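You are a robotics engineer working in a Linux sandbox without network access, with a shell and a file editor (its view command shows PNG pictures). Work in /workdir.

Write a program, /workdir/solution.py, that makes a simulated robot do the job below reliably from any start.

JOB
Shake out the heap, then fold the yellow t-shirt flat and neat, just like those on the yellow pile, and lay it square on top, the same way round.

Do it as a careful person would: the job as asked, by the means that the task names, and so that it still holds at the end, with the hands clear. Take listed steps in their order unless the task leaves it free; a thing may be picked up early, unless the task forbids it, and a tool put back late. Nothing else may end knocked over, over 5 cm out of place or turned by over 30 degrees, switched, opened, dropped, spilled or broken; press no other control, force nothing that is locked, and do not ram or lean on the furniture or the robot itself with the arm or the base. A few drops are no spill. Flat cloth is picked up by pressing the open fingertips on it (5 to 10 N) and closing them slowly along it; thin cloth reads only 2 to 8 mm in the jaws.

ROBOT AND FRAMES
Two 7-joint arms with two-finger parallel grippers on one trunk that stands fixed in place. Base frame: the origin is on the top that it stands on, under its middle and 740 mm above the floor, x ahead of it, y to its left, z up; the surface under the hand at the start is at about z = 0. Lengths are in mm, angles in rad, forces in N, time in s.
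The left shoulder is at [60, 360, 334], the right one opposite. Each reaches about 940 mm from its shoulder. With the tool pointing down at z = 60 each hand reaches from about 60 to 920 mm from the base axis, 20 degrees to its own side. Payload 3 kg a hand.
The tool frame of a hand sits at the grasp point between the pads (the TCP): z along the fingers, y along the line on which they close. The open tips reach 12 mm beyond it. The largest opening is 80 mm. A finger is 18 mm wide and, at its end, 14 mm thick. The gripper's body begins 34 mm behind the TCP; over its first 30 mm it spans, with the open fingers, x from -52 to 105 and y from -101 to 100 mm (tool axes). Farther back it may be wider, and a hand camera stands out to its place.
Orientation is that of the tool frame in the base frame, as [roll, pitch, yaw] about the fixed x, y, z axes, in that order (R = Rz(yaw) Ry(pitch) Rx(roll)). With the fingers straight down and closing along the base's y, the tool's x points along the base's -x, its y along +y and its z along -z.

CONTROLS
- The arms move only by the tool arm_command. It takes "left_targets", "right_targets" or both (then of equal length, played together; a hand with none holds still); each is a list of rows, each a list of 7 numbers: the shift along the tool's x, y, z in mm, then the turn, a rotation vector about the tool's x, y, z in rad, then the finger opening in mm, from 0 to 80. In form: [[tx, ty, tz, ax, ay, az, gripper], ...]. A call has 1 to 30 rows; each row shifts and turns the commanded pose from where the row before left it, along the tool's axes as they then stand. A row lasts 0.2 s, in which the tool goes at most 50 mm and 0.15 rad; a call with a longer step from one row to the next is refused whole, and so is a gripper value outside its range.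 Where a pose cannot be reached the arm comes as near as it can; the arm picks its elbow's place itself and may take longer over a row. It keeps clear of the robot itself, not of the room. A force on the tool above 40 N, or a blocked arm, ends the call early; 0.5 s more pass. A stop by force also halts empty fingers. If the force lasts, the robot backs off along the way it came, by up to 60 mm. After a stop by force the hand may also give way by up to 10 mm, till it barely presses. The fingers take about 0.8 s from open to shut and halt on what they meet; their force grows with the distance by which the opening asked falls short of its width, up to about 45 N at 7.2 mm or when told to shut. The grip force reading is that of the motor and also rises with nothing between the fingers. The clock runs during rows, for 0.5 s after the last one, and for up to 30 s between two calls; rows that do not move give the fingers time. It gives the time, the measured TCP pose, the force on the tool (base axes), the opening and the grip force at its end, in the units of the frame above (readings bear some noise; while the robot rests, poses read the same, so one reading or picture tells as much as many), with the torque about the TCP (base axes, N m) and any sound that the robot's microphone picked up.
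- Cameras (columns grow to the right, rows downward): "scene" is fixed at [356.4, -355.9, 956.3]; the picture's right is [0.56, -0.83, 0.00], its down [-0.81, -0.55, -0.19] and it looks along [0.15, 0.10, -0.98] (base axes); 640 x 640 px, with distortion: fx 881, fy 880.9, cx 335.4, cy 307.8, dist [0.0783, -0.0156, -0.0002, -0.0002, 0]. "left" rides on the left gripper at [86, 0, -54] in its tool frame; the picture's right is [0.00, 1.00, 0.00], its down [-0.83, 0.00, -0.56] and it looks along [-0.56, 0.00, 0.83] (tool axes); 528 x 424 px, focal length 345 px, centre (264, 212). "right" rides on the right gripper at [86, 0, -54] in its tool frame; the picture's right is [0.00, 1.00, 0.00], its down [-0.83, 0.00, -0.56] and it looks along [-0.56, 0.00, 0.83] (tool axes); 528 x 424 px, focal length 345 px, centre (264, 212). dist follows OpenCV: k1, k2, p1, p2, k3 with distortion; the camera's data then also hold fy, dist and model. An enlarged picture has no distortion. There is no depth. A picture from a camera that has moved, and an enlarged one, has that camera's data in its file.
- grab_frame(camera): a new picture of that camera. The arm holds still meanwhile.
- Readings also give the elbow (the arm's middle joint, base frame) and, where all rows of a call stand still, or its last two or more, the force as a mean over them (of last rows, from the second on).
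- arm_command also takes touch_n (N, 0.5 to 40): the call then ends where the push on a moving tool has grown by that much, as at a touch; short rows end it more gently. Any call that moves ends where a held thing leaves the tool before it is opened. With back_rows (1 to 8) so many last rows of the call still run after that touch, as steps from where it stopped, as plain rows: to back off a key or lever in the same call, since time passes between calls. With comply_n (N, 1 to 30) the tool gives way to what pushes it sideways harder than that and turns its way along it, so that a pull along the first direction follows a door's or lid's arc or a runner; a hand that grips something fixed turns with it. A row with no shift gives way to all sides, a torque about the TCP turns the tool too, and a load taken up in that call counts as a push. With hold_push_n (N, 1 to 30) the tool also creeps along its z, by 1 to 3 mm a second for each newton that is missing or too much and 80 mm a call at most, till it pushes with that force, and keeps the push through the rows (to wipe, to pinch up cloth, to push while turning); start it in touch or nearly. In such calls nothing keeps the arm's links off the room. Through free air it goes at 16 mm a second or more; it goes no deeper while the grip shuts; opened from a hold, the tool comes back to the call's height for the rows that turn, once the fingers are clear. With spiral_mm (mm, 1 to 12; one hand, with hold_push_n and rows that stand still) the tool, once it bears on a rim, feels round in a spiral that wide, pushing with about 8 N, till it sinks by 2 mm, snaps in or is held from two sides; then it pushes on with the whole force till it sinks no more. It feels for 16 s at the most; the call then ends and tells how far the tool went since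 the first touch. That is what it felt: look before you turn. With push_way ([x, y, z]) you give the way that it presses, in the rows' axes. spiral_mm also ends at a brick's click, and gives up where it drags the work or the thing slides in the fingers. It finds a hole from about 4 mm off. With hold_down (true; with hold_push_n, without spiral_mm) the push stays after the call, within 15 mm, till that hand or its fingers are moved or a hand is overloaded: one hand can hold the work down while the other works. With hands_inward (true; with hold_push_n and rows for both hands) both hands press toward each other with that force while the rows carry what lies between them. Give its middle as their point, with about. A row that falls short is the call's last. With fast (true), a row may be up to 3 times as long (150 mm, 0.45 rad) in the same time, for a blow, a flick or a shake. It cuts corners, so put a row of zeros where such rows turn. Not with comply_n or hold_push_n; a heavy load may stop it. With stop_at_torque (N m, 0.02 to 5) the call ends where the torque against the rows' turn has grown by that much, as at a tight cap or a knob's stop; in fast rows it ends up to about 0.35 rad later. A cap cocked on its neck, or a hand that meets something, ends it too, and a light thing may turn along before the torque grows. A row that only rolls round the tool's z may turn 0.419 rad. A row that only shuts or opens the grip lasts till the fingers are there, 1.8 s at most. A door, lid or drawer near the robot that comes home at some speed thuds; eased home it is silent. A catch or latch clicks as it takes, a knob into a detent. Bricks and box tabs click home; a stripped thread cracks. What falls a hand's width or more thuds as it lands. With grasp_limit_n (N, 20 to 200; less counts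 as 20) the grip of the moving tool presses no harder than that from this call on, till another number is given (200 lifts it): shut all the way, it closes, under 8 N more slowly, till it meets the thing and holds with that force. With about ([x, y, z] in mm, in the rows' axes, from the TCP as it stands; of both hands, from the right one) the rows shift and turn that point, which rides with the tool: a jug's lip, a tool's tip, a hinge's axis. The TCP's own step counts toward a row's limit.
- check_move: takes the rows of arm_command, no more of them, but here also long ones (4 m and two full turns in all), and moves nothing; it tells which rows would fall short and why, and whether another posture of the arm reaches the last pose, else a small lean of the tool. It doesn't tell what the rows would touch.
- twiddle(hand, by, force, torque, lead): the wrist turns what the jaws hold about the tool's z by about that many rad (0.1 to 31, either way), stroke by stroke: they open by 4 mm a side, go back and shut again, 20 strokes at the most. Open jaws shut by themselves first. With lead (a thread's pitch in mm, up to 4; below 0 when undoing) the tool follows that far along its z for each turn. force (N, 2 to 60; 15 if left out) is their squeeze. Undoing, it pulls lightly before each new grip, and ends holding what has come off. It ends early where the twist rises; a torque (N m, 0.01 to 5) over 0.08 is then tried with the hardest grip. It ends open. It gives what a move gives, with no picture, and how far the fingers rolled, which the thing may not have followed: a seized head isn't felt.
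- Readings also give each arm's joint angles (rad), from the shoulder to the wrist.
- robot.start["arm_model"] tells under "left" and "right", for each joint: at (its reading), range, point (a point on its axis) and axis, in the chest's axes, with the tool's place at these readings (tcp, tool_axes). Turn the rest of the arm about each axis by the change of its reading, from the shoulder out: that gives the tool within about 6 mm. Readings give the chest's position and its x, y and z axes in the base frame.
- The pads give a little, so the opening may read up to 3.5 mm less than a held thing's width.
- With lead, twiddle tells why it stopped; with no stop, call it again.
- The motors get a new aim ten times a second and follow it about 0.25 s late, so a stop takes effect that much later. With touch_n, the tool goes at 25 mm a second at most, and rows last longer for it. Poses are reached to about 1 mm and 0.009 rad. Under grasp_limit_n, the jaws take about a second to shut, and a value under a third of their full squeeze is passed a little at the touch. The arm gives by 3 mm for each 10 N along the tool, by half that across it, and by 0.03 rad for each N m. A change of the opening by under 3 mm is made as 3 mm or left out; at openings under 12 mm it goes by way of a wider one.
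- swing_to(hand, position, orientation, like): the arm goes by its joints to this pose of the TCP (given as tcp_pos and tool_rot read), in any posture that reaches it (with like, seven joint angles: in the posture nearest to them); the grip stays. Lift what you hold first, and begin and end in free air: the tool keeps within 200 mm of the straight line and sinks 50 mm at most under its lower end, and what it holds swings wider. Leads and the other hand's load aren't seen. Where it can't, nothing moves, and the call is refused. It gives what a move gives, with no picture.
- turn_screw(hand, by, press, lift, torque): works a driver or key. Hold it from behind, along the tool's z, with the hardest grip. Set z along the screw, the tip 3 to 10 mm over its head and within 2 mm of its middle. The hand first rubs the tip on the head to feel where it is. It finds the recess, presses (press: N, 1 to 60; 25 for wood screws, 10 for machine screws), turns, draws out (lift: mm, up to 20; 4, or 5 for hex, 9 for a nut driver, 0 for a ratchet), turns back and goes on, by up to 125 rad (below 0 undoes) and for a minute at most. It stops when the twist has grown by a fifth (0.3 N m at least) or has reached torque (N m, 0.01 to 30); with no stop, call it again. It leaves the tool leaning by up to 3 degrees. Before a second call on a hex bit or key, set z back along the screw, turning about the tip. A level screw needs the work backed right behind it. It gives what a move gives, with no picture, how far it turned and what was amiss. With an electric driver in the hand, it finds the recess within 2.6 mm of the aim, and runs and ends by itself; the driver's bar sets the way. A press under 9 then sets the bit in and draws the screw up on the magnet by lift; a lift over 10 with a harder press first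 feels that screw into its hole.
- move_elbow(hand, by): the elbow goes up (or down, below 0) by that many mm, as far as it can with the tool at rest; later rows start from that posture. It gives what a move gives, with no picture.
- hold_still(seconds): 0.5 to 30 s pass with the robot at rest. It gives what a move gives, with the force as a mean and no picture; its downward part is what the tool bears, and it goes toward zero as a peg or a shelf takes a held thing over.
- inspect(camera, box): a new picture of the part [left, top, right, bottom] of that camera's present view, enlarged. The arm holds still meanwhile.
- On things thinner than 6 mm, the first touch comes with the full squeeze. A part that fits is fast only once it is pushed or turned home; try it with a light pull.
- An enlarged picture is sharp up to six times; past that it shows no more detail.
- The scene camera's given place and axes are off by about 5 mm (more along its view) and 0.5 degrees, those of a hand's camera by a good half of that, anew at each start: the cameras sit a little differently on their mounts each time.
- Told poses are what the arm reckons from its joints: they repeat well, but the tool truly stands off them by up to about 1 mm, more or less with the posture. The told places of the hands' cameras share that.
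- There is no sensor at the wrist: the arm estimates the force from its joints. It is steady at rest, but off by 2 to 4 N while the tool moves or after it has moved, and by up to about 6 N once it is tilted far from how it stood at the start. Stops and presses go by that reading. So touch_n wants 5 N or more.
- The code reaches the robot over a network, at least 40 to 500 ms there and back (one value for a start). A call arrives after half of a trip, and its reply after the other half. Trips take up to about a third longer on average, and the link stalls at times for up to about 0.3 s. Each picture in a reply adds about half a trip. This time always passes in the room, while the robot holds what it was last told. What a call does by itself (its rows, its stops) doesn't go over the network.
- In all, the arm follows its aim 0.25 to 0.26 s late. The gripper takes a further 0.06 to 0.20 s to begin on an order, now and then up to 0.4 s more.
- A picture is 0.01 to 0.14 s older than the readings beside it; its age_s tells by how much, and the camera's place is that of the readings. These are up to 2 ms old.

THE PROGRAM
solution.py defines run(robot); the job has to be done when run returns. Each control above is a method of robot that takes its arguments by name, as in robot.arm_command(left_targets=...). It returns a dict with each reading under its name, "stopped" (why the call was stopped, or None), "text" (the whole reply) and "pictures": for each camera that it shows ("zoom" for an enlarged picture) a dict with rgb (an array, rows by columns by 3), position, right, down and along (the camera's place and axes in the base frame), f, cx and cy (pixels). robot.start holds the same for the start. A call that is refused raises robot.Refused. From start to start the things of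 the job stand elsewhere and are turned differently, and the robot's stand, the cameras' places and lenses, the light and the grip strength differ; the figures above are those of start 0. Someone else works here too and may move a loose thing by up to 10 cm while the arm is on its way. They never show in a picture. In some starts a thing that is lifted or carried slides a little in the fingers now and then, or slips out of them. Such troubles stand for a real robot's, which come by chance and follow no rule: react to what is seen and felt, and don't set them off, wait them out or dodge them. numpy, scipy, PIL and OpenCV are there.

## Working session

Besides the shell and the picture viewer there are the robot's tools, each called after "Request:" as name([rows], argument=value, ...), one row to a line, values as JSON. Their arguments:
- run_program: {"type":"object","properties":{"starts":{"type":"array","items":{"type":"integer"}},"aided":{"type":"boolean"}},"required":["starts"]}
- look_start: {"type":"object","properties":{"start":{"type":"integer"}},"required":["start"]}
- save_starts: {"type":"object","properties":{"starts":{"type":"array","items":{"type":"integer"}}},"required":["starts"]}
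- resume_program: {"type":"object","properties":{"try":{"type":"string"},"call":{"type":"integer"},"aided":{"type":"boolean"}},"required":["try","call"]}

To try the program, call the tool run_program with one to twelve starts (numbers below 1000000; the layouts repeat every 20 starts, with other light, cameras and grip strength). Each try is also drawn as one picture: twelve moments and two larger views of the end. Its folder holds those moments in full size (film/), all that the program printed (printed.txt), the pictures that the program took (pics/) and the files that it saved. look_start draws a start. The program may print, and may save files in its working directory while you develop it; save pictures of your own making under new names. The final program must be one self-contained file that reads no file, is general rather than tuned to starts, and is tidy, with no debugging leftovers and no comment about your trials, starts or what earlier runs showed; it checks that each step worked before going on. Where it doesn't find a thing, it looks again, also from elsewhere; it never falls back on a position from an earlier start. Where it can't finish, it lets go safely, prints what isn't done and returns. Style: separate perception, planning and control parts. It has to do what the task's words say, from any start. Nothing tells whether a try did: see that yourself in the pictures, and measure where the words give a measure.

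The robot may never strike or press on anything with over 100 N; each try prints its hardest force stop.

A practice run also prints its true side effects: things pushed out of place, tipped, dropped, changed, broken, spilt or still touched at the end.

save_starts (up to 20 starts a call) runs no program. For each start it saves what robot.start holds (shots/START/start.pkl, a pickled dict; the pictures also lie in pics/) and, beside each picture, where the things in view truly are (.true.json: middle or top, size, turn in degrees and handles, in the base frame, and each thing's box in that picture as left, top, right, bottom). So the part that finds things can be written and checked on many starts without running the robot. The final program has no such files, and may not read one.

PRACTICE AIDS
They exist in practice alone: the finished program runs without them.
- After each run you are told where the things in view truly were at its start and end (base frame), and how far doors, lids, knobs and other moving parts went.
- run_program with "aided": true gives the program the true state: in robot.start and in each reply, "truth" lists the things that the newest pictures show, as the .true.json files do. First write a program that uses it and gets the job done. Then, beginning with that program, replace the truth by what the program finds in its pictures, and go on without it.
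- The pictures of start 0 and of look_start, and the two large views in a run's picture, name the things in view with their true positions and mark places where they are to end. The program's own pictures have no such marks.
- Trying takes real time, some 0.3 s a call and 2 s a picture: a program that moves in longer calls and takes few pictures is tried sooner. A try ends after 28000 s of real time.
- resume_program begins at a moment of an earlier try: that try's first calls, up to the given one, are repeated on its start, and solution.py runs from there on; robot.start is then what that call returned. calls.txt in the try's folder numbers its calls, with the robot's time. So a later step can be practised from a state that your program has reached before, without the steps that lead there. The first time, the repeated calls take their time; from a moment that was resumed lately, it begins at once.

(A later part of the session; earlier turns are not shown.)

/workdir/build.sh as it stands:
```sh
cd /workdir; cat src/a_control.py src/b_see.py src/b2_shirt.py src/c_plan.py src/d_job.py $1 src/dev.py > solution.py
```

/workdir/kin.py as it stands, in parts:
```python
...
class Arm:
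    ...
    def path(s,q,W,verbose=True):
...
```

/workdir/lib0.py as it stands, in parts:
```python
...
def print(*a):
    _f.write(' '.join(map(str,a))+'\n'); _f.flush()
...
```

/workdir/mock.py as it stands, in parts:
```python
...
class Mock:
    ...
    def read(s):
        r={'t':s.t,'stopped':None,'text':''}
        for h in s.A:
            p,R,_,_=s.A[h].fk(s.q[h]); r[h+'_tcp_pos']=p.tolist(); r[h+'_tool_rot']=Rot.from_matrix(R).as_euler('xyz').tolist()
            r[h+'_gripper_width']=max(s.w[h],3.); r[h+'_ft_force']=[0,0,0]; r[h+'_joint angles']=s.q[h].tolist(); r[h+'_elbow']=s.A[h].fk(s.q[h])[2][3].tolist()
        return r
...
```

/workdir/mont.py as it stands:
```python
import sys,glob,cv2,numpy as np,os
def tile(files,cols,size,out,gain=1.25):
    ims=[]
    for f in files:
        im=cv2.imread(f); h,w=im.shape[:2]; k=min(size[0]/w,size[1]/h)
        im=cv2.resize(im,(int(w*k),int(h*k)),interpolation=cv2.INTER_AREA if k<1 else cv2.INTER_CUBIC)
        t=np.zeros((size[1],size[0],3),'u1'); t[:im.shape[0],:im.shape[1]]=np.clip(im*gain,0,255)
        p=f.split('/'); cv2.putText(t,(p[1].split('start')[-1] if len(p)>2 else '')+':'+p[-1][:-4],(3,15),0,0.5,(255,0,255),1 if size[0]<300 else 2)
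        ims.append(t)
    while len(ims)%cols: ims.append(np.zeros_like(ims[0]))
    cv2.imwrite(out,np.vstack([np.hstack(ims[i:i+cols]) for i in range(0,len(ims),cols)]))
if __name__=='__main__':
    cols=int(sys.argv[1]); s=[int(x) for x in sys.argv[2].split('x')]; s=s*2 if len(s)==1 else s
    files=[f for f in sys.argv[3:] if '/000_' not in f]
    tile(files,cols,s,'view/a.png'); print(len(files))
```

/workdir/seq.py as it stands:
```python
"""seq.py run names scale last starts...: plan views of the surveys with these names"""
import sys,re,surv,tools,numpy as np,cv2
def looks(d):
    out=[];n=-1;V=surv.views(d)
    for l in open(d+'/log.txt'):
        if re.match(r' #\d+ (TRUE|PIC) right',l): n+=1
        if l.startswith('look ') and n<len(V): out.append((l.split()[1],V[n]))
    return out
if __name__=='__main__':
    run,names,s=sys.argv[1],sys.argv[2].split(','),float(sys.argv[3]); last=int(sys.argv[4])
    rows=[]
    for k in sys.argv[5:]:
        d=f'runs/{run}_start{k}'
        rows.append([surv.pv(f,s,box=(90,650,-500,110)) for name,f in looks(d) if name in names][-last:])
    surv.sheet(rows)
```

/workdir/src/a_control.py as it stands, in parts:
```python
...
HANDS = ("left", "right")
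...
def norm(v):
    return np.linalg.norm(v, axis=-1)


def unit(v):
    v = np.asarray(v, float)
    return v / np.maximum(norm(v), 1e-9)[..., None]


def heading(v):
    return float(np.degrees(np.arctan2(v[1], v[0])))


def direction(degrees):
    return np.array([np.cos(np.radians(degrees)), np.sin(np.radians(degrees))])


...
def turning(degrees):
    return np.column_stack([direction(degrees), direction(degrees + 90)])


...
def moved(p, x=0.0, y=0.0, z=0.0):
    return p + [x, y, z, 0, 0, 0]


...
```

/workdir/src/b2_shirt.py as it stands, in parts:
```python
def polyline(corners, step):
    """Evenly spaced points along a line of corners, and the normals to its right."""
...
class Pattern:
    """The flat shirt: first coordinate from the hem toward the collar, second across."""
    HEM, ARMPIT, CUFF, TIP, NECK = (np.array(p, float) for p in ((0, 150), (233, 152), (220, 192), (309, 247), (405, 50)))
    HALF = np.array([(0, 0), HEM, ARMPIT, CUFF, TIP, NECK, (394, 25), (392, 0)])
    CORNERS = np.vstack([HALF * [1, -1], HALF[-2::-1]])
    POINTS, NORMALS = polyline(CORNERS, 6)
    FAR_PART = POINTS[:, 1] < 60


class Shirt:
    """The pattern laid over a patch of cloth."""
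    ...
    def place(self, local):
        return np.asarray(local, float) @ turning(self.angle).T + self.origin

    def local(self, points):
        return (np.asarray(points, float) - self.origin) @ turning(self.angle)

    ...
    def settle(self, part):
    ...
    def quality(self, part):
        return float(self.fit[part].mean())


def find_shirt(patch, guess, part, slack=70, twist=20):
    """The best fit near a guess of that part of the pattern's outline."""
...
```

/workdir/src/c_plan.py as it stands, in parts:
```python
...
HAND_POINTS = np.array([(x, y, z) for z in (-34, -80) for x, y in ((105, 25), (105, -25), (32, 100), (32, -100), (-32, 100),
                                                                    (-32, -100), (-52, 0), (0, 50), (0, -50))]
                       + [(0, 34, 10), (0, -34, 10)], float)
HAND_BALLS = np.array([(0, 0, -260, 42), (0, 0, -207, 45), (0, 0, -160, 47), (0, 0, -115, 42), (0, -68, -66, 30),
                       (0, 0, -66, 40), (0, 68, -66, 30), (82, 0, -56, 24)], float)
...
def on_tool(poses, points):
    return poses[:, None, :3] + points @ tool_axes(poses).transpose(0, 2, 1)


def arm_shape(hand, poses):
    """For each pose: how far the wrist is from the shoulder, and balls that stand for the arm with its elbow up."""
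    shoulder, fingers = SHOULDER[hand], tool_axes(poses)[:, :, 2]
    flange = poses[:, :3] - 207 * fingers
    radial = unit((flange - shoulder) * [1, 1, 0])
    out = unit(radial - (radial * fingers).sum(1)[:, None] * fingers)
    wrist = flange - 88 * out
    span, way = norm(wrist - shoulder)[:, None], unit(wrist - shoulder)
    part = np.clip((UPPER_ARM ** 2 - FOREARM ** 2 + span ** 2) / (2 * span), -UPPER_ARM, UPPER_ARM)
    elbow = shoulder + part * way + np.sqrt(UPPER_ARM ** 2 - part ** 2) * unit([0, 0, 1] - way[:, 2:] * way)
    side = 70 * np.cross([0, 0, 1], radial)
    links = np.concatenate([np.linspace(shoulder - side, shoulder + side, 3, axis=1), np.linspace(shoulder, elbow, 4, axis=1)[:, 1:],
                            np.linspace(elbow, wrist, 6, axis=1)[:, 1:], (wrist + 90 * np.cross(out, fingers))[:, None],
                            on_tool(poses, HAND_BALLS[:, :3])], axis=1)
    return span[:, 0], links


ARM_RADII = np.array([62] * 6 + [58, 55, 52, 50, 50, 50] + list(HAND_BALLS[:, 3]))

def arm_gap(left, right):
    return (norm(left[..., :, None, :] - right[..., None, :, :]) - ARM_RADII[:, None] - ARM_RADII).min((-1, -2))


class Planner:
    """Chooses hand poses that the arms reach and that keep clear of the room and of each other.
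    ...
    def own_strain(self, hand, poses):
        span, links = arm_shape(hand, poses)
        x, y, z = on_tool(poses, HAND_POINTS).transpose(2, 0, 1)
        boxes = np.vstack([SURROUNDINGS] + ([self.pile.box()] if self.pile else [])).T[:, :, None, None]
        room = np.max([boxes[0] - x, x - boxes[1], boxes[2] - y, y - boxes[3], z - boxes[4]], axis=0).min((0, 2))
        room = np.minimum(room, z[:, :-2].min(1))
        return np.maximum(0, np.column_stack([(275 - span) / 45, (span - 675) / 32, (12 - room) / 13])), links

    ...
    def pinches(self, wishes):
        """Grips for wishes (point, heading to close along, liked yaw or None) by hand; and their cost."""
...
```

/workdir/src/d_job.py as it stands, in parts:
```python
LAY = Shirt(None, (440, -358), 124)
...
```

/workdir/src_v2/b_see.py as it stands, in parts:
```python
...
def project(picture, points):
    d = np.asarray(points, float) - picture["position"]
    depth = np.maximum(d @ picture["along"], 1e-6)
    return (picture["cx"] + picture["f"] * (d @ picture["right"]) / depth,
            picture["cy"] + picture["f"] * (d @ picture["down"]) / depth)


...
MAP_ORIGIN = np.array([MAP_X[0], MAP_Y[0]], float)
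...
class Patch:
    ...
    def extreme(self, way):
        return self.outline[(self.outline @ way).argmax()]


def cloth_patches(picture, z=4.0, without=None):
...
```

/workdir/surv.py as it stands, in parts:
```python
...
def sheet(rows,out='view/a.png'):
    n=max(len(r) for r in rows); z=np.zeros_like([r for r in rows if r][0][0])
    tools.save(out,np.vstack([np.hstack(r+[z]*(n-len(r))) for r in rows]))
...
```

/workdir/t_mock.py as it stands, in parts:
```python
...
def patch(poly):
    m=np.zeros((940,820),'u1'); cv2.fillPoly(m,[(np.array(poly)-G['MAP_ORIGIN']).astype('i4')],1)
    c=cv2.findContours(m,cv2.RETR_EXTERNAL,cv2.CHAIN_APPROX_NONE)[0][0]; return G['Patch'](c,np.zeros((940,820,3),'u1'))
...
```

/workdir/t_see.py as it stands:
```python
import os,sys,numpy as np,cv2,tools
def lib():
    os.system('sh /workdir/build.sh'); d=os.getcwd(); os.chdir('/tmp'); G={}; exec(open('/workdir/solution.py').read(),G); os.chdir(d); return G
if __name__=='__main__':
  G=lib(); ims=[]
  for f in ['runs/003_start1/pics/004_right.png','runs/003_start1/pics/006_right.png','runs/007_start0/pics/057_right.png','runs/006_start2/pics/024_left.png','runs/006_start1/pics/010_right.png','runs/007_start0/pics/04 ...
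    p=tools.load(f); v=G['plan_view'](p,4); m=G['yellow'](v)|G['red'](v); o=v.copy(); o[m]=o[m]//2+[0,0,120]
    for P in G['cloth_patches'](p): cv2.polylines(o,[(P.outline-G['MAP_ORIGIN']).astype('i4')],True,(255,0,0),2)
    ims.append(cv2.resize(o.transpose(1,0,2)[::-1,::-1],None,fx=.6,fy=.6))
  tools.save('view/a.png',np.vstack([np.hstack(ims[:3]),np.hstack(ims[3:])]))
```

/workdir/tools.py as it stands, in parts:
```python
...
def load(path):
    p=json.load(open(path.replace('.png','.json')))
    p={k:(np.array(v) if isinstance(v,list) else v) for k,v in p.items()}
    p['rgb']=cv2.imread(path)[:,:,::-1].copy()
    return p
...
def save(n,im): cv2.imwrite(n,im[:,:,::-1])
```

View /workdir/view/a.png

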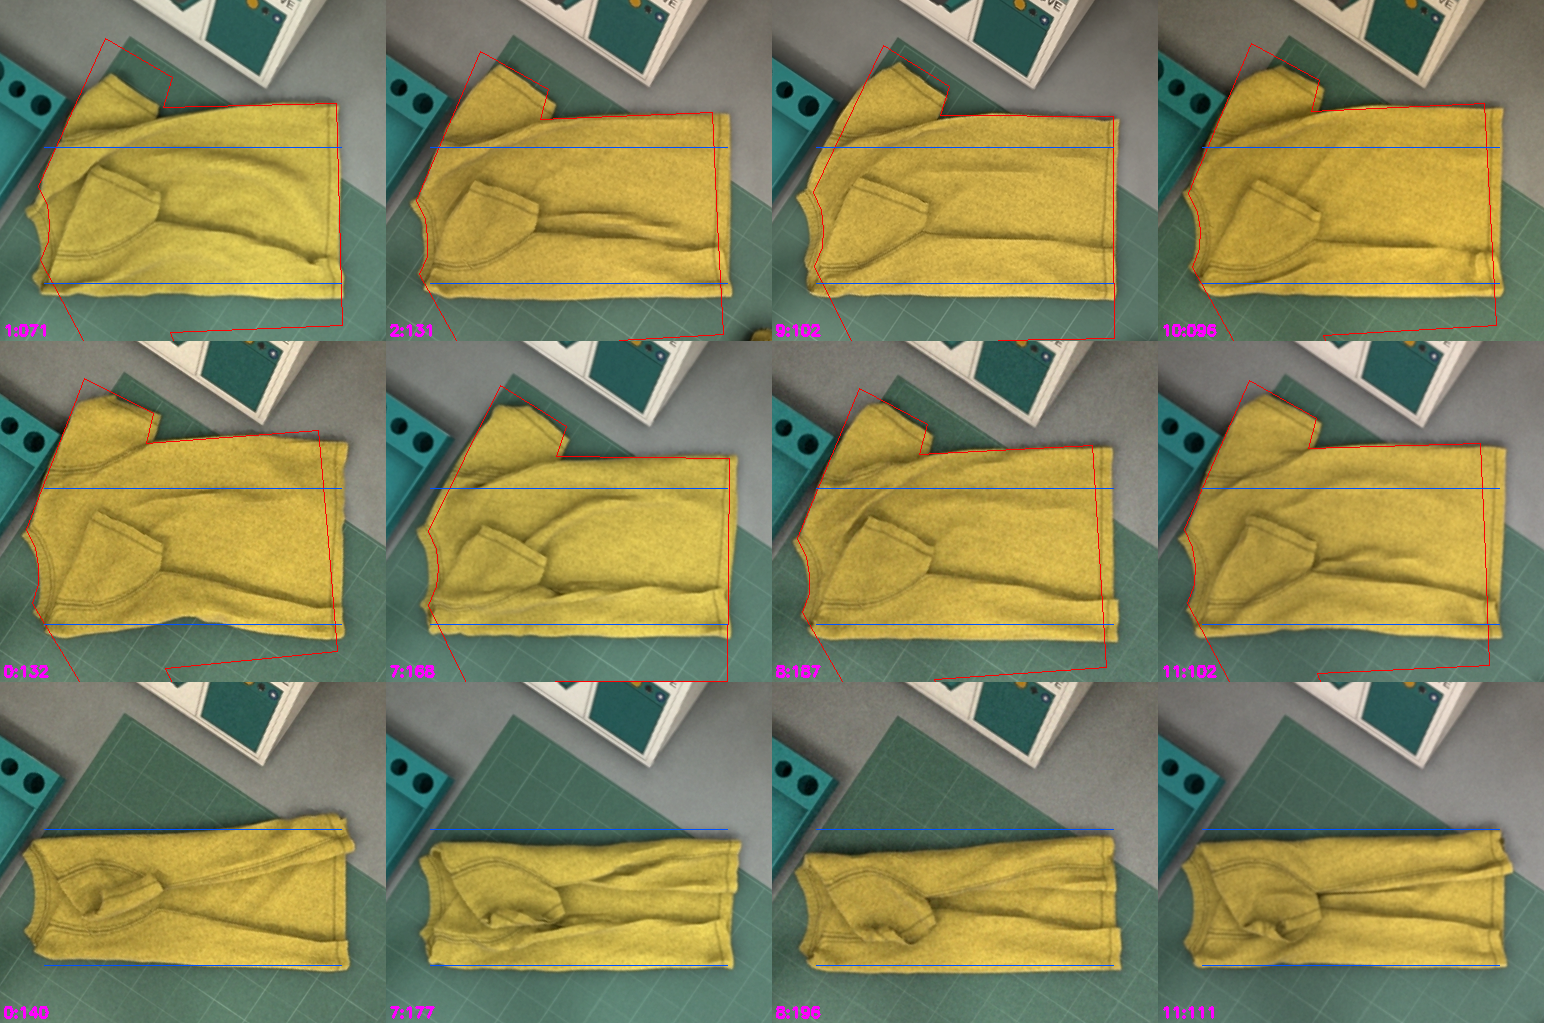

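```bash
cd /workdir && python mont.py 4 390x315 $(for k in 1 2 9 10 0 7 8 11; do ls runs/015_start$k/pics/*_left.png | tail -1; done); for k in 1 2 9 10; do grep -A0 "TRUE left" runs/015_start$k/log.txt | tail -1 | cut -c1-150; done
```

```text
8
 #47 TRUE left [[525 -280 2.00] [566 -263 222] [416 32 81] [434 12.00 1.00]] [373 78 168] 0.20 250 box [[344 73 211] [520 -280 11.00] [580 -260 207] [
 #96 TRUE left [[570 -285 6.00] [568 -266 203] [405 22 101] [440 6.00 1.00]] [341 66 151] 0.17 247 box [[324 59 206] [568 -286 18.00] [585 -272 9.00] 
 #73 TRUE left [[559 -283 10.00] [570 -277 187] [412 35 98] [442 -1.00 1.00]] [341 64 147] 0.18 246 box [[328 51 201] [557 -287 103] [580 -271 200] [3
 #68 TRUE left [[567 -275 2.00] [567 -257 199] [403 27 101] [437 8.00 10.00]] [349 78 151] 0.19 249 box [[331 78 206] [558 -281 31] [580 -267 12.00] [
```

View /workdir/view/a.png

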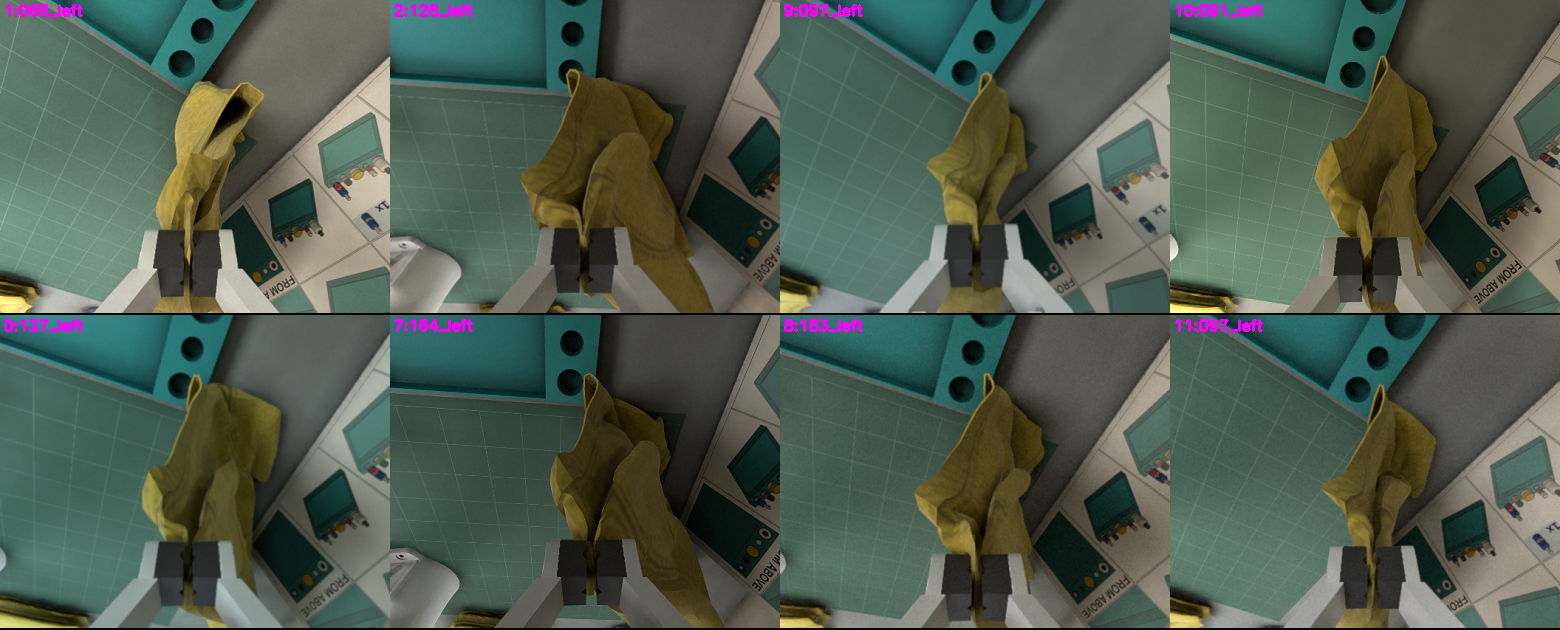

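```bash
cd /workdir && ls *.py; python - <<'E'
import pickle,glob,re
D=[]
for f in glob.glob('runs/014_start*/probe.pkl'):
    D+=pickle.load(open(f,'rb'))[3]
print(len(D)); 
for d in D[:4]: print(d[3][:400]); print()
E
```

```text
e1.py
kin.py
lib0.py
mock.py
mont.py
ov.py
seq.py
solution.py
surv.py
t_k.py
t_match.py
t_mock.py
t_probe.py
t_probe2.py
t_probe3.py
t_see.py
tools.py
1162
every row is in reach

every row is in reach

every row is in reach

left hand would fall short: row 26, 27, 28 (row 26: the arm would meet the other arm; short by 10.0 mm and 0.0 rad; another posture of the arm reaches the last pose)
```

```bash
cd /workdir && cat t_probe3.py | head -50; cat > /tmp/t3.py <<'E'
import sys; sys.path.insert(0,'/workdir')
import pickle,glob,re,numpy as np
from t_see import lib
G=lib(); globals().update(G)
D=[]
for f in glob.glob('/workdir/runs/014_start*/probe.pkl'): D+=pickle.load(open(f,'rb'))[3]
ds=np.arange(330,69,-10.)
for side in (1,-1,0):
  hit=[];free=[]
  for R,L,phi,t in D:
    m=re.search(r'row (\d+): the arm would meet the other arm',t)
    if m and int(m.group(1))>3 and 'right hand would' not in t: d=ds[int(m.group(1))-2]; out=hit
    elif t.startswith('every'): d=ds[-1]; out=free
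    else: continue
    l=arm_shape('left',moved(L,*(d*direction(phi)))[None])[1]; r=arm_shape('right',R[None])[1]
    l[:,11]=l[:,10]+side*(l[:,11]-l[:,10])
    g=(norm(l[0,:16,None]-r[0,None,:16])-ARM_RADII[:16,None]-ARM_RADII[:16]).min()
    out.append(g)
  print(side,len(hit),np.percentile(hit,[2,10,50,90,98]).round(),len(free),np.percentile(free,[2,10,50]).round())
E
python /tmp/t3.py
```

```text
from t_probe import *
from scipy.optimize import minimize
unit=G['unit']
def frame(h,p):
    A=G['tool_axes'](p); w=G['wrist_centre'](h,p); elbow=G['arm_balls'](h,p)[6,:3]
    fl=p[:3]-207*A[:,2]; out=unit(fl-w); lat=np.cross(out,A[:,2]); f=unit(elbow-w)
    return np.array([p[:3],A[:,0],A[:,1],A[:,2],w,out,lat,f])
X=[];Y=[]
for R,L,phi,row,kind in D:
    if not(kind=='ok' or 'other arm' in kind) or row<4: continue
    d=330-10*(row-2)
    X.append([frame('left',G['moved'](L,*((d+5)*G['direction'](phi)))),frame('right',R)]); Y.append(kind!='ok')
X=np.array(X);Y=np.array(Y)
def balls(F,t):
    p,x,y,z,w,out,lat,f=[F[:,i] for i in range(8)]
    arm=[(p-z*t[0],t[1]),(p-z*t[2],t[3]),(p-z*t[4]+x*t[5]+y*t[6],t[7]),(w+lat*t[8],t[9]),(w+lat*t[10],t[11]),(w+f*110+lat*t[12],t[13]),(w+f*220+lat*t[14],t[15])]
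    hand=[(p-z*66+y*68,t[16]),(p-z*66-y*68,t[16]),(p-z*66,t[17]),(p-z*54+x*86,t[18])]
    B=arm+hand
    return np.stack([b[0] for b in B],1),np.array([b[1] for b in B])
def gap(t):
    a,r=balls(X[:,0],t); b,_=balls(X[:,1],t)
    g=np.linalg.norm(a[:,:,None]-b[:,None],axis=3)-r[:,None]-r
    g[:,7:,7:]=999
    return g.min((1,2))
def loss(t):
    g=gap(t); e=np.where(Y,g,np.minimum(g,0)); return np.sqrt(e**2+25).mean()
for sgn in (1,-1):
    t0=np.array([250,48,190,48,125,0,0,45,60*sgn,48,-20*sgn,48,60*sgn,40,20*sgn,50,25,30,15.])
    r=minimize(loss,t0,method='Powell',options=dict(maxiter=8))
    g=gap(r.x); print(r.fun,r.x.round().tolist(),np.percentile(g[Y],[1,5,25,50,75,95,99]).round(),np.percentile(g[~Y],[1,5,25]).round())
1 848 [-35. -17.  -2.  39.  67.] 293 [-4.  5. 35.]
-1 848 [-74. -55. -18.  21.  44.] 293 [-59. -32.  20.]
0 848 [-35. -17.  -2.  39.  67.] 293 [-4.  5. 35.]
```

```bash
cd /workdir && grep "^grips\|^length" runs/015_start3/log.txt | tail -4 | cut -c1-150; grep "^grips\|^length" runs/015_start11/log.txt | sed -n 5,7p | cut -c1-150; python - <<'E'
import seq,surv
r=[[surv.pv(f,2,box=(90,650,-520,60)) for n,f in seq.looks('runs/015_start3')][-4:]+[surv.pv(f,2,box=(90,650,-520,60)) for n,f in seq.looks('runs/015_start11')][3:4]]
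for k in (4,6): r.append([surv.pv(f,2,box=(90,650,-520,60)) for n,f in seq.looks(f'runs/015_start{k}') if n in('diag','line')][:5])
surv.sheet(r)
E
```

```text
grips {right:[179 -36 14.30 132 0.00 0.00]} 18.75
length 468 [562 -472] [234 -138]
grips {left:[251 -148 14.30 -30 0.00 0.00] right:[551 -452 16.48 -62 -18.00 0.00]} 43
grips {right:[550 -453 16.48 -64 -18.00 0.00]} 26
length 522 [566 -449] [209 -68]
grips {left:[223 -82 14.30 -45 0.00 0.00] right:[547 -437 16.48 -32 -18.00 0.00]} 37
grips {right:[549 -437 16.48 -35 -18.00 0.00]} 30
```

View /workdir/view/a.png

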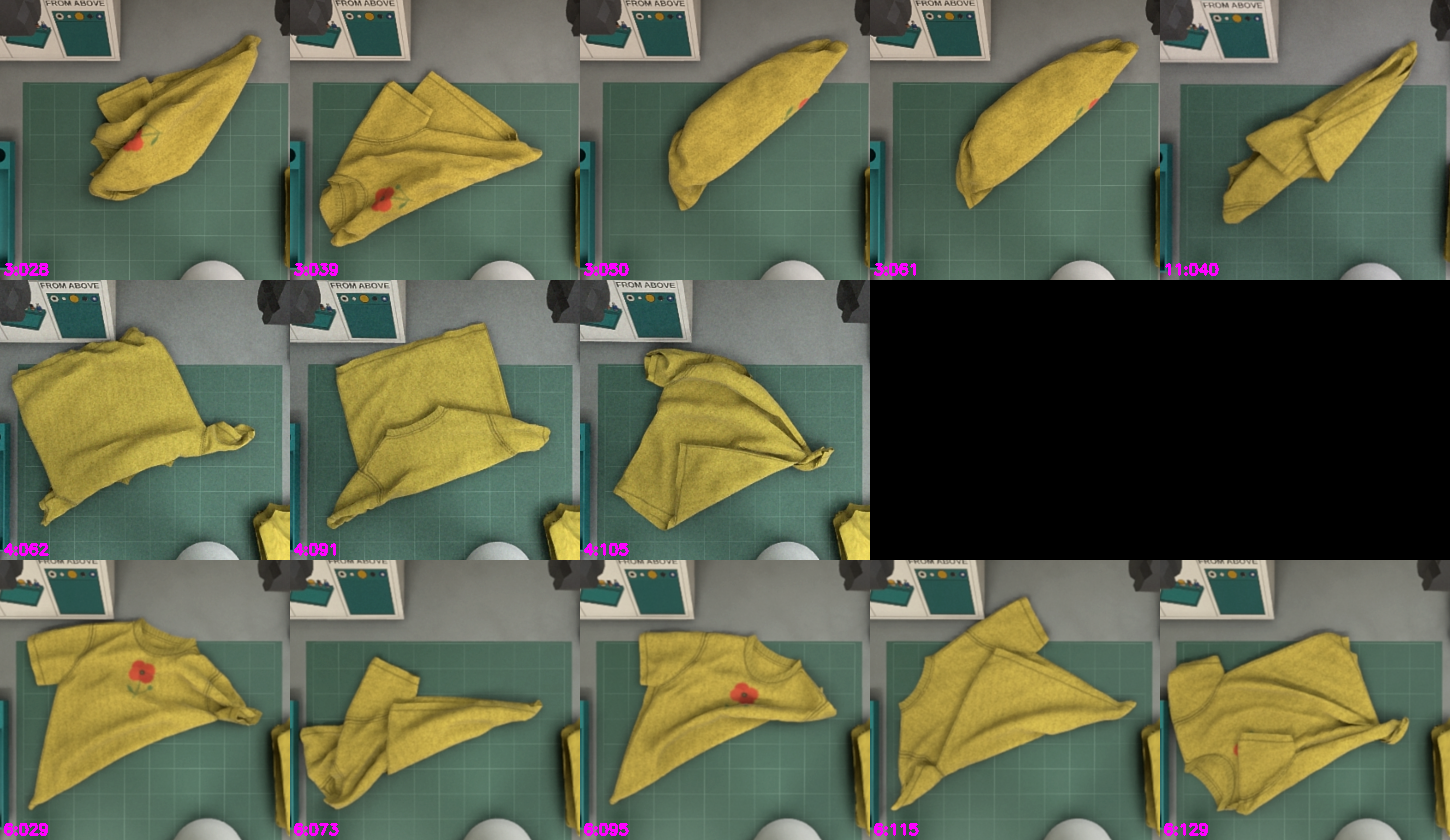

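```bash
cd /workdir && cat > /tmp/t4.py <<'E'
import sys; sys.path.insert(0,'/workdir')
import numpy as np,cv2,tools,seq,ov
G=ov.G; globals().update({k:v for k,v in G.items() if not k.startswith('__')})
# neck tips, hem corner, tip in a frame set by the hem and the far side
for k in (0,1,2,5,6,7,8,9,10,11):
  for n,f in seq.looks(f'runs/015_start{k}'):
    if n!='line': continue
    p=tools.load(f); c=max([q for q in cloth_patches(p) if q.centre[1]>-480],key=lambda q:q.area)
    s=find_shirt(c,LAY,Pattern.FAR_PART); r=s.local(c.outline)
    side=r[(r[:,0]>20)&(r[:,0]<170)&(r[:,1]<-120)]; a,b=np.polyfit(side[:,0],side[:,1],1)
    hem=r[(r[:,0]<30)&(r[:,1]>-135)&(r[:,1]<10)]; h=np.polyfit(hem[:,1],hem[:,0],1)
    s2=Shirt(c,s.place((h[1],b+150)),s.angle+np.degrees(a-h[0])/2); r=s2.local(c.outline)
    top=r[r[:,0]>330]
    ft=top[top[:,1]<0]; nt=top[top[:,1]>10]
    if len(nt)==0: continue
    ft=ft[ft[:,0].argmax()]; nt=nt[nt[:,0].argmax()]; mid=top[abs(top[:,1]-(ft[1]+nt[1])/2)<5][:,0].max()
    tip=r[(r@unit((.35,-1))).argmax()]
    print(k,f[-13:-10],'skew %.0f'%np.degrees(a+h[0]),'far',ft.round(),'near',nt.round(),'mid %.0f'%mid,'tip',tip.round(),'at92 %.0f'%r[abs(r[:,1]-(ft[1]-40))<3][:,0].max())
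E
python /tmp/t4.py; python - <<'E'
import pickle,numpy as np
for k in range(0,20,3):
    p=pickle.load(open(f'/workdir/shots/{k}/start.pkl','rb'))['pictures']['scene']; print(np.round(p['position']),np.round(p['along'],2),p['f'])
E
```

```text
0 120 skew -4 far [433. -28.] near [422.  76.] mid 414 tip [ 363. -221.] at92 417
0 132 skew -2 far [436. -13.] near [421.  11.] mid 431 tip [ 349. -197.] at92 419
1 058 skew -7 far [417. -46.] near [399.  64.] mid 393 tip [ 322. -222.] at92 409
1 071 skew 2 far [424. -18.] near [419.  72.] mid 407 tip [ 304. -198.] at92 402
2 069 skew -5 far [439. -45.] near [430.  63.] mid 419 tip [ 352. -203.] at92 421
2 108 skew -2 far [436. -37.] near [431.  58.] mid 419 tip [ 335. -219.] at92 416
2 119 skew -4 far [435. -58.] near [438.  45.] mid 423 tip [ 310. -230.] at92 416
2 131 skew -0 far [433. -31.] near [423.  64.] mid 417 tip [ 313. -218.] at92 410
5 087 skew -11 far [432. -53.] near [413.  50.] mid 406 tip [ 334. -252.] at92 414
5 099 skew -1 far [436. -10.] near [422.  95.] mid 413 tip [ 341. -218.] at92 424
6 129 skew -20 far [417. -59.] near [402.  40.] mid 398 tip [ 338. -244.] at92 404
6 141 skew -27 far [444. -74.] near [441.  31.] mid 429 tip [ 363. -243.] at92 424
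7 057 skew -9 far [397.  -1.] near [389.  11.] mid 397 tip [ 327. -179.] at92 383
7 071 skew -2 far [404.  -0.] near [411.  14.] mid 410 tip [ 346. -209.] at92 397
7 083 skew -1 far [434. -36.] near [428.  71.] mid 419 tip [ 364. -165.] at92 416
7 146 skew 7 far [420. -11.] near [400.  11.] mid 416 tip [ 344. -190.] at92 403
7 157 skew 0 far [419. -35.] near [413.  72.] mid 401 tip [ 299. -221.] at92 404
7 168 skew 5 far [426. -42.] near [421.  56.] mid 411 tip [ 318. -214.] at92 405
8 067 skew -9 far [429. -78.] near [427.  34.] mid 413 tip [ 316. -242.] at92 416
8 165 skew -0 far [434. -18.] near [416.  85.] mid 409 tip [ 342. -215.] at92 416
8 176 skew 0 far [427. -25.] near [423.  79.] mid 410 tip [ 308. -209.] at92 409
8 187 skew -1 far [433. -29.] near [424.  69.] mid 415 tip [ 325. -213.] at92 414
9 077 skew -3 far [394. -56.] near [392.  37.] mid 384 tip [ 306. -176.] at92 377
9 089 skew 1 far [423. -28.] near [419.  68.] mid 410 tip [ 320. -229.] at92 407
9 102 skew -3 far [434. -27.] near [419.  56.] mid 416 tip [ 307. -215.] at92 416
10 069 skew -3 far [435. -45.] near [428.  63.] mid 418 tip [ 326. -210.] at92 415
10 083 skew 1 far [434. -23.] near [426.  78.] mid 416 tip [ 327. -223.] at92 414
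10 096 skew -1 far [432. -24.] near [422.  74.] mid 414 tip [ 333. -192.] at92 415
11 089 skew -8 far [420. -59.] near [416.  49.] mid 405 tip [ 310. -211.] at92 403
11 102 skew -1 far [439. -13.] near [426.  81.] mid 418 tip [ 330. -210.] at92 421
[ 356. -356.  956.] [ 0.15  0.1  -0.98] 881.0
[ 558. -299.  904.] [-0.14 -0.02 -0.99] 881.0
[ 388. -187.  938.] [-0.21 -0.11 -0.97] 881.0
[ 399. -227.  941.] [ 0.11 -0.12 -0.99] 881.0
[ 557. -161.  934.] [-0.09 -0.19 -0.98] 881.0
[ 243. -427.  935.] [ 0.11  0.32 -0.94] 881.0
[ 322. -152.  876.] [ 0.24 -0.26 -0.94] 881.0
```

```bash
cd /workdir && cp -r src src_v3 && python - <<'E'
s=open('src/c_plan.py').read()
s=s.replace('''    side = 70 * np.cross([0, 0, 1], radial)
    links = np.concatenate([np.linspace(shoulder - side, shoulder + side, 3, axis=1), np.linspace(shoulder, elbow, 4, axis=1)[:, 1:],
                            np.linspace(elbow, wrist, 6, axis=1)[:, 1:], (wrist + 90 * np.cross(out, fingers))[:, None],
                            on_tool(poses, HAND_BALLS[:, :3])], axis=1)
''','''    side = 70 * np.cross([0, 0, 1], radial)
    bulge = wrist - 88 * np.sign(shoulder[1]) * np.cross(out, fingers)
    links = np.concatenate([np.linspace(shoulder - side, shoulder + side, 3, axis=1), np.linspace(shoulder, elbow, 4, axis=1)[:, 1:],
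                            np.linspace(elbow, wrist, 6, axis=1)[:, 1:], np.linspace(bulge, bulge + 0.4 * (elbow - wrist), 3, axis=1),
                            on_tool(poses, HAND_BALLS[:, :3])], axis=1)
''')
s=s.replace("[58, 55, 52, 50, 50, 50]","[58, 55, 52, 50, 50, 47, 38, 30]")
s=s.replace("+ [(0, 34, 10), (0, -34, 10)], float)","+ [(x, y, 10) for x in (-9, 9) for y in (-32, 32)], float)")
s=s.replace('''        x, y, z = on_tool(poses, HAND_POINTS).transpose(2, 0, 1)
''','''        x, y, z = np.hstack([links[:, 9:16], on_tool(poses, HAND_POINTS)]).transpose(2, 0, 1)
''')
s=s.replace('''z - boxes[4]], axis=0).min((0, 2))
        room = np.minimum(room, z[:, :-2].min(1))
''','''z - boxes[4]], axis=0).min(0)
        room[:, :7] -= ARM_RADII[9:16]
        room = np.minimum(room.min(1), z[:, :-4].min(1))
''')
open('src/c_plan.py','w').write(s)
s=open('src/b2_shirt.py').read()
s=s.replace("((0, 150), (233, 152), (220, 192), (309, 247), (405, 50))","((0, 150), (255, 152), (242, 192), (331, 247), (427, 50))").replace("(394, 25), (392, 0)","(416, 25), (414, 0)")
open('src/b2_shirt.py','w').write(s)
E
cat > /tmp/t5.py <<'E'
import sys; sys.path.insert(0,'/workdir')
import numpy as np
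from t_see import lib
G=lib(); globals().update({k:v for k,v in G.items() if not k.startswith('__')})
def gap(l,r): return arm_gap(arm_shape('left',np.array([l],float))[1],arm_shape('right',np.array([r],float))[1])[0].round()
print('blocked',gap([485,-308,169,-112,-18,0],[373,-396,169,38,12,0]),gap([492,-306,151,-114,-18,0],[376,-397,151,36,6,0]))
import re
for k in (0,1,2,6,7,9,10):
    t=open(f'/workdir/runs/015_start{k}/log.txt').read()
    for m in re.finditer(r'\nstrip .*\ngrips \{left:\[(.*?)\] right:\[(.*?)\]',t):
        l,r=([float(x) for x in g.split()] for g in m.groups()); print(k,l,r,gap(l,r),gap(np.add(l,[0,0,150,0,0,0]),np.add(r,[0,0,150,0,0,0])))
P=Planner()
for o,a in (((440,-370),124),((465,-352),128),((490,-335),133),((420,-385),120)):
    L=Shirt(None,o,a)
    for liked in ((a-270,a-90),(None,None)):
      try:
        g,c=P.pinches(dict(left=(L.place((9,-80)),a,liked[0]),right=(L.place((9,80)),a,liked[1])))
        print(o,a,{h:p.round().tolist() for h,p in g.items()},round(c),gap(g['left'],g['right']),[arm_shape(h,g[h][None])[0].round() for h in HANDS])
      except Setback as e: print(o,a,e)
E
python /tmp/t5.py
```

```text
blocked -15.0 7.0
0 [510.0, -302.0, 16.48, -111.0, -18.0, 0.0] [369.0, -397.0, 15.9, 39.0, 12.0, 0.0] 10.0 10.0
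1 [487.0, -303.0, 16.48, -114.0, -18.0, 0.0] [369.0, -396.0, 15.9, 36.0, 12.0, 0.0] -7.0 -7.0
2 [500.0, -305.0, 16.48, -113.0, -18.0, 0.0] [375.0, -398.0, 15.17, 37.0, 6.0, 0.0] 14.0 14.0
6 [549.0, -260.0, 16.9, -164.0, 24.0, 0.0] [400.0, -399.0, 14.3, 46.0, 0.0, 0.0] -9.0 -9.0
7 [493.0, -344.0, 16.9, -95.0, -24.0, 0.0] [376.0, -394.0, 15.17, 25.0, 6.0, 0.0] -15.0 -15.0
7 [490.0, -326.0, 16.48, -101.0, -18.0, 0.0] [371.0, -396.0, 15.17, 34.0, 6.0, 0.0] -10.0 -10.0
9 [483.0, -313.0, 16.48, -116.0, -18.0, 0.0] [374.0, -396.0, 15.17, 34.0, 6.0, 0.0] -0.0 -0.0
10 [495.0, -308.0, 16.48, -113.0, -18.0, 0.0] [371.0, -397.0, 15.9, 37.0, 12.0, 0.0] -5.0 -5.0
(440, -370) 124 {'left': [502.0, -315.0, 17.0, -101.0, -24.0, 0.0], 'right': [369.0, -407.0, 14.0, 34.0, 0.0, 0.0]} 123 38.0 [array([681.]), array([251.])]
(440, -370) 124 {'left': [502.0, -315.0, 17.0, -101.0, -24.0, 0.0], 'right': [369.0, -407.0, 14.0, 34.0, 0.0, 0.0]} 136 38.0 [array([681.]), array([251.])]
(465, -352) 128 {'left': [522.0, -292.0, 17.0, -82.0, -24.0, 0.0], 'right': [396.0, -395.0, 15.0, 38.0, -6.0, 0.0]} 123 42.0 [array([662.]), array([263.])]
(465, -352) 128 {'left': [522.0, -292.0, 17.0, -82.0, -24.0, 0.0], 'right': [396.0, -395.0, 15.0, 38.0, -6.0, 0.0]} 126 42.0 [array([662.]), array([263.])]
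(490, -335) 133 {'left': [542.0, -272.0, 16.0, -62.0, -12.0, 0.0], 'right': [424.0, -385.0, 16.0, 43.0, -18.0, 0.0]} 124 42.0 [array([680.]), array([273.])]
(490, -335) 133 {'left': [542.0, -272.0, 16.0, -62.0, -12.0, 0.0], 'right': [424.0, -385.0, 16.0, 43.0, -18.0, 0.0]} 118 42.0 [array([680.]), array([273.])]
(420, -385) 120 {'left': [486.0, -334.0, 17.0, -105.0, -24.0, 0.0], 'right': [347.0, -417.0, 15.0, 30.0, 6.0, 0.0]} 181 21.0 [array([690.]), array([245.])]
(420, -385) 120 {'left': [486.0, -334.0, 17.0, -105.0, -24.0, 0.0], 'right': [347.0, -417.0, 15.0, 30.0, 6.0, 0.0]} 193 21.0 [array([690.]), array([245.])]
```

```bash
cd /workdir && cat > /tmp/t6.py <<'E'
import sys; sys.path.insert(0,'/workdir')
import numpy as np,cv2,tools,seq,ov,re
G=ov.G; globals().update({k:v for k,v in G.items() if not k.startswith('__')})
ims=[]
for k in (0,1,2,5,6,7,8,9,10,11):
  ups=re.findall(r'face up (\w+)',open(f'runs/015_start{k}/log.txt').read())
  for (n,f),up in zip([x for x in seq.looks(f'runs/015_start{k}') if x[0]=='line'],ups):
    p=tools.load(f); c=max([q for q in cloth_patches(p) if q.centre[1]>-480],key=lambda q:q.area)
    s=find_shirt(c,LAY,Pattern.FAR_PART); s.settle(Pattern.FAR_PART&(Pattern.POINTS[:,0]>385))
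    a,b=np.meshgrid(np.arange(440,320,-.7),np.arange(-85,85,.7),indexing='ij'); xy=s.place(np.dstack([a,b]))
    u,v,_=tools.project(p,np.dstack([xy,np.full(a.shape,4)])); im=cv2.remap(p['rgb'],u.astype('f4'),v.astype('f4'),cv2.INTER_CUBIC)
    im=np.clip(im*(230./np.percentile(im[...,0],97)),0,255).astype('u1')
    cv2.putText(im,f'{k}:{f[-13:-10]} {up[0]}',(3,14),0,.5,(255,0,255),2); ims.append(im)
while len(ims)%6: ims.append(ims[0]*0)
tools.save('view/a.png',np.vstack([np.hstack(ims[i:i+6]) for i in range(0,len(ims),6)]))
E
python /tmp/t6.py
```

```text
(no output)
```

View /workdir/view/a.png

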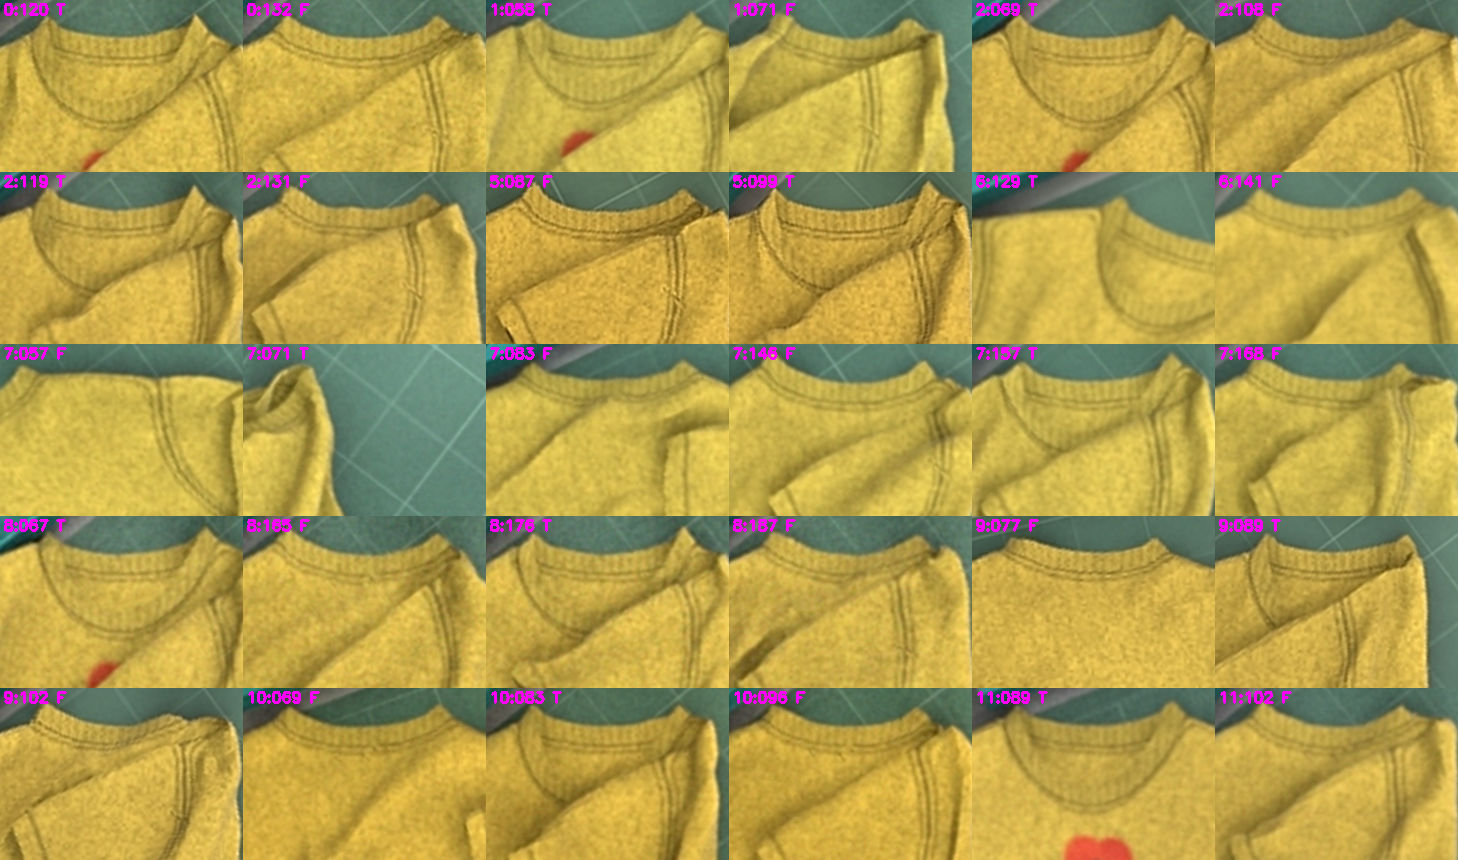

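```bash
cd /workdir && cat > /tmp/t7.py <<'E'
import sys; sys.path.insert(0,'/workdir')
import numpy as np,cv2,tools,seq,ov,re
G=ov.G; globals().update({k:v for k,v in G.items() if not k.startswith('__')})
from scipy.ndimage import map_coordinates
ARC=np.array([(-14,-10),(-30,-7),(-45,3),(-58,17),(-66,33)],float)
def neck_tip(s):
    r=s.local(s.patch.outline); r=r[(r[:,1]>-85)&(r[:,1]<-5)]
    return r[r[:,0].argmax()] if len(r) else np.array([427,-50.])
def cue(s):
    pts,nrm=polyline(ARC,2); tip=neck_tip(s)
    g=cv2.GaussianBlur(s.patch.view[...,:2].astype('f4').sum(2),(0,0),0.7)
    best=-1
    for rot in (-10,0,10):
      P=pts@turning(rot).T; N=nrm@turning(rot).T
      sh=np.array(list(product(range(-8,13),range(-12,9))),float)[:,None]
      def samp(o):
        xy=s.place(tip+sh+P+o*N)-MAP_ORIGIN
        return map_coordinates(g,[xy[...,1],xy[...,0]],order=1)
      c=samp(0); d=(np.minimum(samp(3.5),samp(-3.5))-c)/c
      best=max(best,np.clip(d,-.05,.12).mean(1).max())
    return best
R={'True':[],'False':[]}
for k in (0,1,2,5,6,7,8,9,10,11):
  ups=re.findall(r'face up (\w+)',open(f'runs/015_start{k}/log.txt').read())
  for (n,f),up in zip([x for x in seq.looks(f'runs/015_start{k}') if x[0]=='line'],ups):
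    p=tools.load(f); c=max([q for q in cloth_patches(p) if q.centre[1]>-480],key=lambda q:q.area)
    s=find_shirt(c,LAY,Pattern.FAR_PART)
    R[up].append((f'{k}:{f[-13:-10]}',round(cue(s),3),round(s.quality(Pattern.FAR_PART),2),neck_tip(s).round().tolist()))
for u in R: print(u); [print(' ',*x) for x in R[u]]
print('diag')
for k in range(12):
  out=[]
  for n,f in seq.looks(f'runs/015_start{k}'):
    if n!='diag': continue
    p=tools.load(f); cloth=max([q for q in cloth_patches(p) if q.centre[1]>-480],key=lambda q:q.area)
    tip, corner = (cloth.extreme(direction(a)) for a in (113, -67))
    angle = heading(tip - corner) - 50
    guess = Shirt(cloth, corner - turning(angle) @ (10, -145), angle)
    part = Pattern.FAR_PART & (Pattern.POINTS[:, 0] > 20)
    s = find_shirt(cloth, guess, part, 50, 20)
    top=part&(Pattern.POINTS[:,0]>385)
    out.append(f'{f[-13:-10]} q{s.quality(part):.2f} top{s.quality(top):.2f} a{s.angle:.0f} c{s.local(corner).round().astype(int).tolist()}')
  print(k,' | '.join(out))
E
python /tmp/t7.py; python - <<'E'
import seq,surv
a=[surv.pv(f,2.6,box=(110,650,-500,70)) for k in range(12) for n,f in seq.looks(f'runs/015_start{k}') if n=='diag']
surv.sheet([a[i:i+7] for i in range(0,len(a),7)])
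E
```

```text
True
  0:120 0.102 0.83 [428.0, -39.0]
  1:058 0.075 0.73 [417.0, -48.0]
  2:069 0.106 0.84 [433.0, -45.0]
  2:119 0.079 0.86 [432.0, -45.0]
  5:099 0.081 0.79 [433.0, -32.0]
  6:129 0.005 0.61 [400.0, -6.0]
  7:071 -0.004 0.69 [414.0, -7.0]
  7:157 0.099 0.78 [424.0, -43.0]
  8:067 0.104 0.78 [426.0, -51.0]
  8:176 0.104 0.83 [428.0, -45.0]
  9:089 0.074 0.9 [427.0, -38.0]
  10:083 0.101 0.9 [434.0, -36.0]
  11:089 0.1 0.75 [418.0, -67.0]
False
  0:132 0.001 0.79 [434.0, -37.0]
  1:071 -0.004 0.7 [430.0, -49.0]
  2:108 -0.003 0.89 [434.0, -41.0]
  2:131 0.006 0.83 [433.0, -47.0]
  5:087 0.041 0.81 [429.0, -39.0]
  6:141 -0.0 0.67 [432.0, -37.0]
  7:057 0.008 0.44 [424.0, -61.0]
  7:083 0.0 0.71 [431.0, -44.0]
  7:146 0.006 0.74 [430.0, -46.0]
  7:168 -0.002 0.8 [430.0, -52.0]
  8:165 0.005 0.9 [433.0, -44.0]
  8:187 -0.0 0.85 [432.0, -45.0]
  9:077 0.007 0.46 [426.0, -55.0]
  9:102 -0.0 0.82 [433.0, -42.0]
  10:069 0.007 0.85 [430.0, -52.0]
  10:096 -0.001 0.82 [431.0, -46.0]
  11:102 0.001 0.84 [437.0, -34.0]
diag
0 054 q0.48 top0.10 a57 c[43, -161] | 077 q0.35 top0.44 a71 c[-34, -85] | 105 q0.90 top0.81 a70 c[2, -147]
1 042 q0.81 top0.84 a77 c[9, -118]
2 030 q0.20 top0.00 a75 c[-72, -163] | 054 q0.62 top0.87 a75 c[-14, -141] | 094 q0.63 top0.90 a74 c[-1, -139]
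3 039 q0.45 top0.79 a70 c[44, -145]
4 062 q0.37 top0.43 a48 c[37, -205] | 091 q0.52 top0.43 a45 c[81, -177]
5 049 q0.31 top0.37 a66 c[37, -150] | 072 q0.74 top0.86 a62 c[8, -126]
6 029 q0.32 top0.30 a43 c[87, -156] | 073 q0.27 top0.70 a66 c[71, -152] | 095 q0.34 top0.42 a62 c[16, -107] | 115 q0.85 top0.72 a60 c[26, -166]
7 040 q0.51 top0.83 a57 c[71, -151] | 133 q0.79 top0.83 a57 c[56, -155]
8 031 q0.34 top0.46 a69 c[-24, -84] | 053 q0.76 top0.69 a76 c[-1, -170] | 092 q0.43 top0.41 a70 c[56, -150] | 132 q0.35 top0.47 a70 c[18, -144] | 151 q0.75 top0.82 a60 c[-1, -143]
9 059 q0.51 top0.51 a65 c[79, -153]
10 031 q0.37 top0.32 a47 c[22, -167] | 054 q0.51 top0.78 a73 c[27, -148]
11 029 q0.35 top0.44 a70 c[-44, -79] | 073 q0.59 top0.80 a69 c[34, -153]
```

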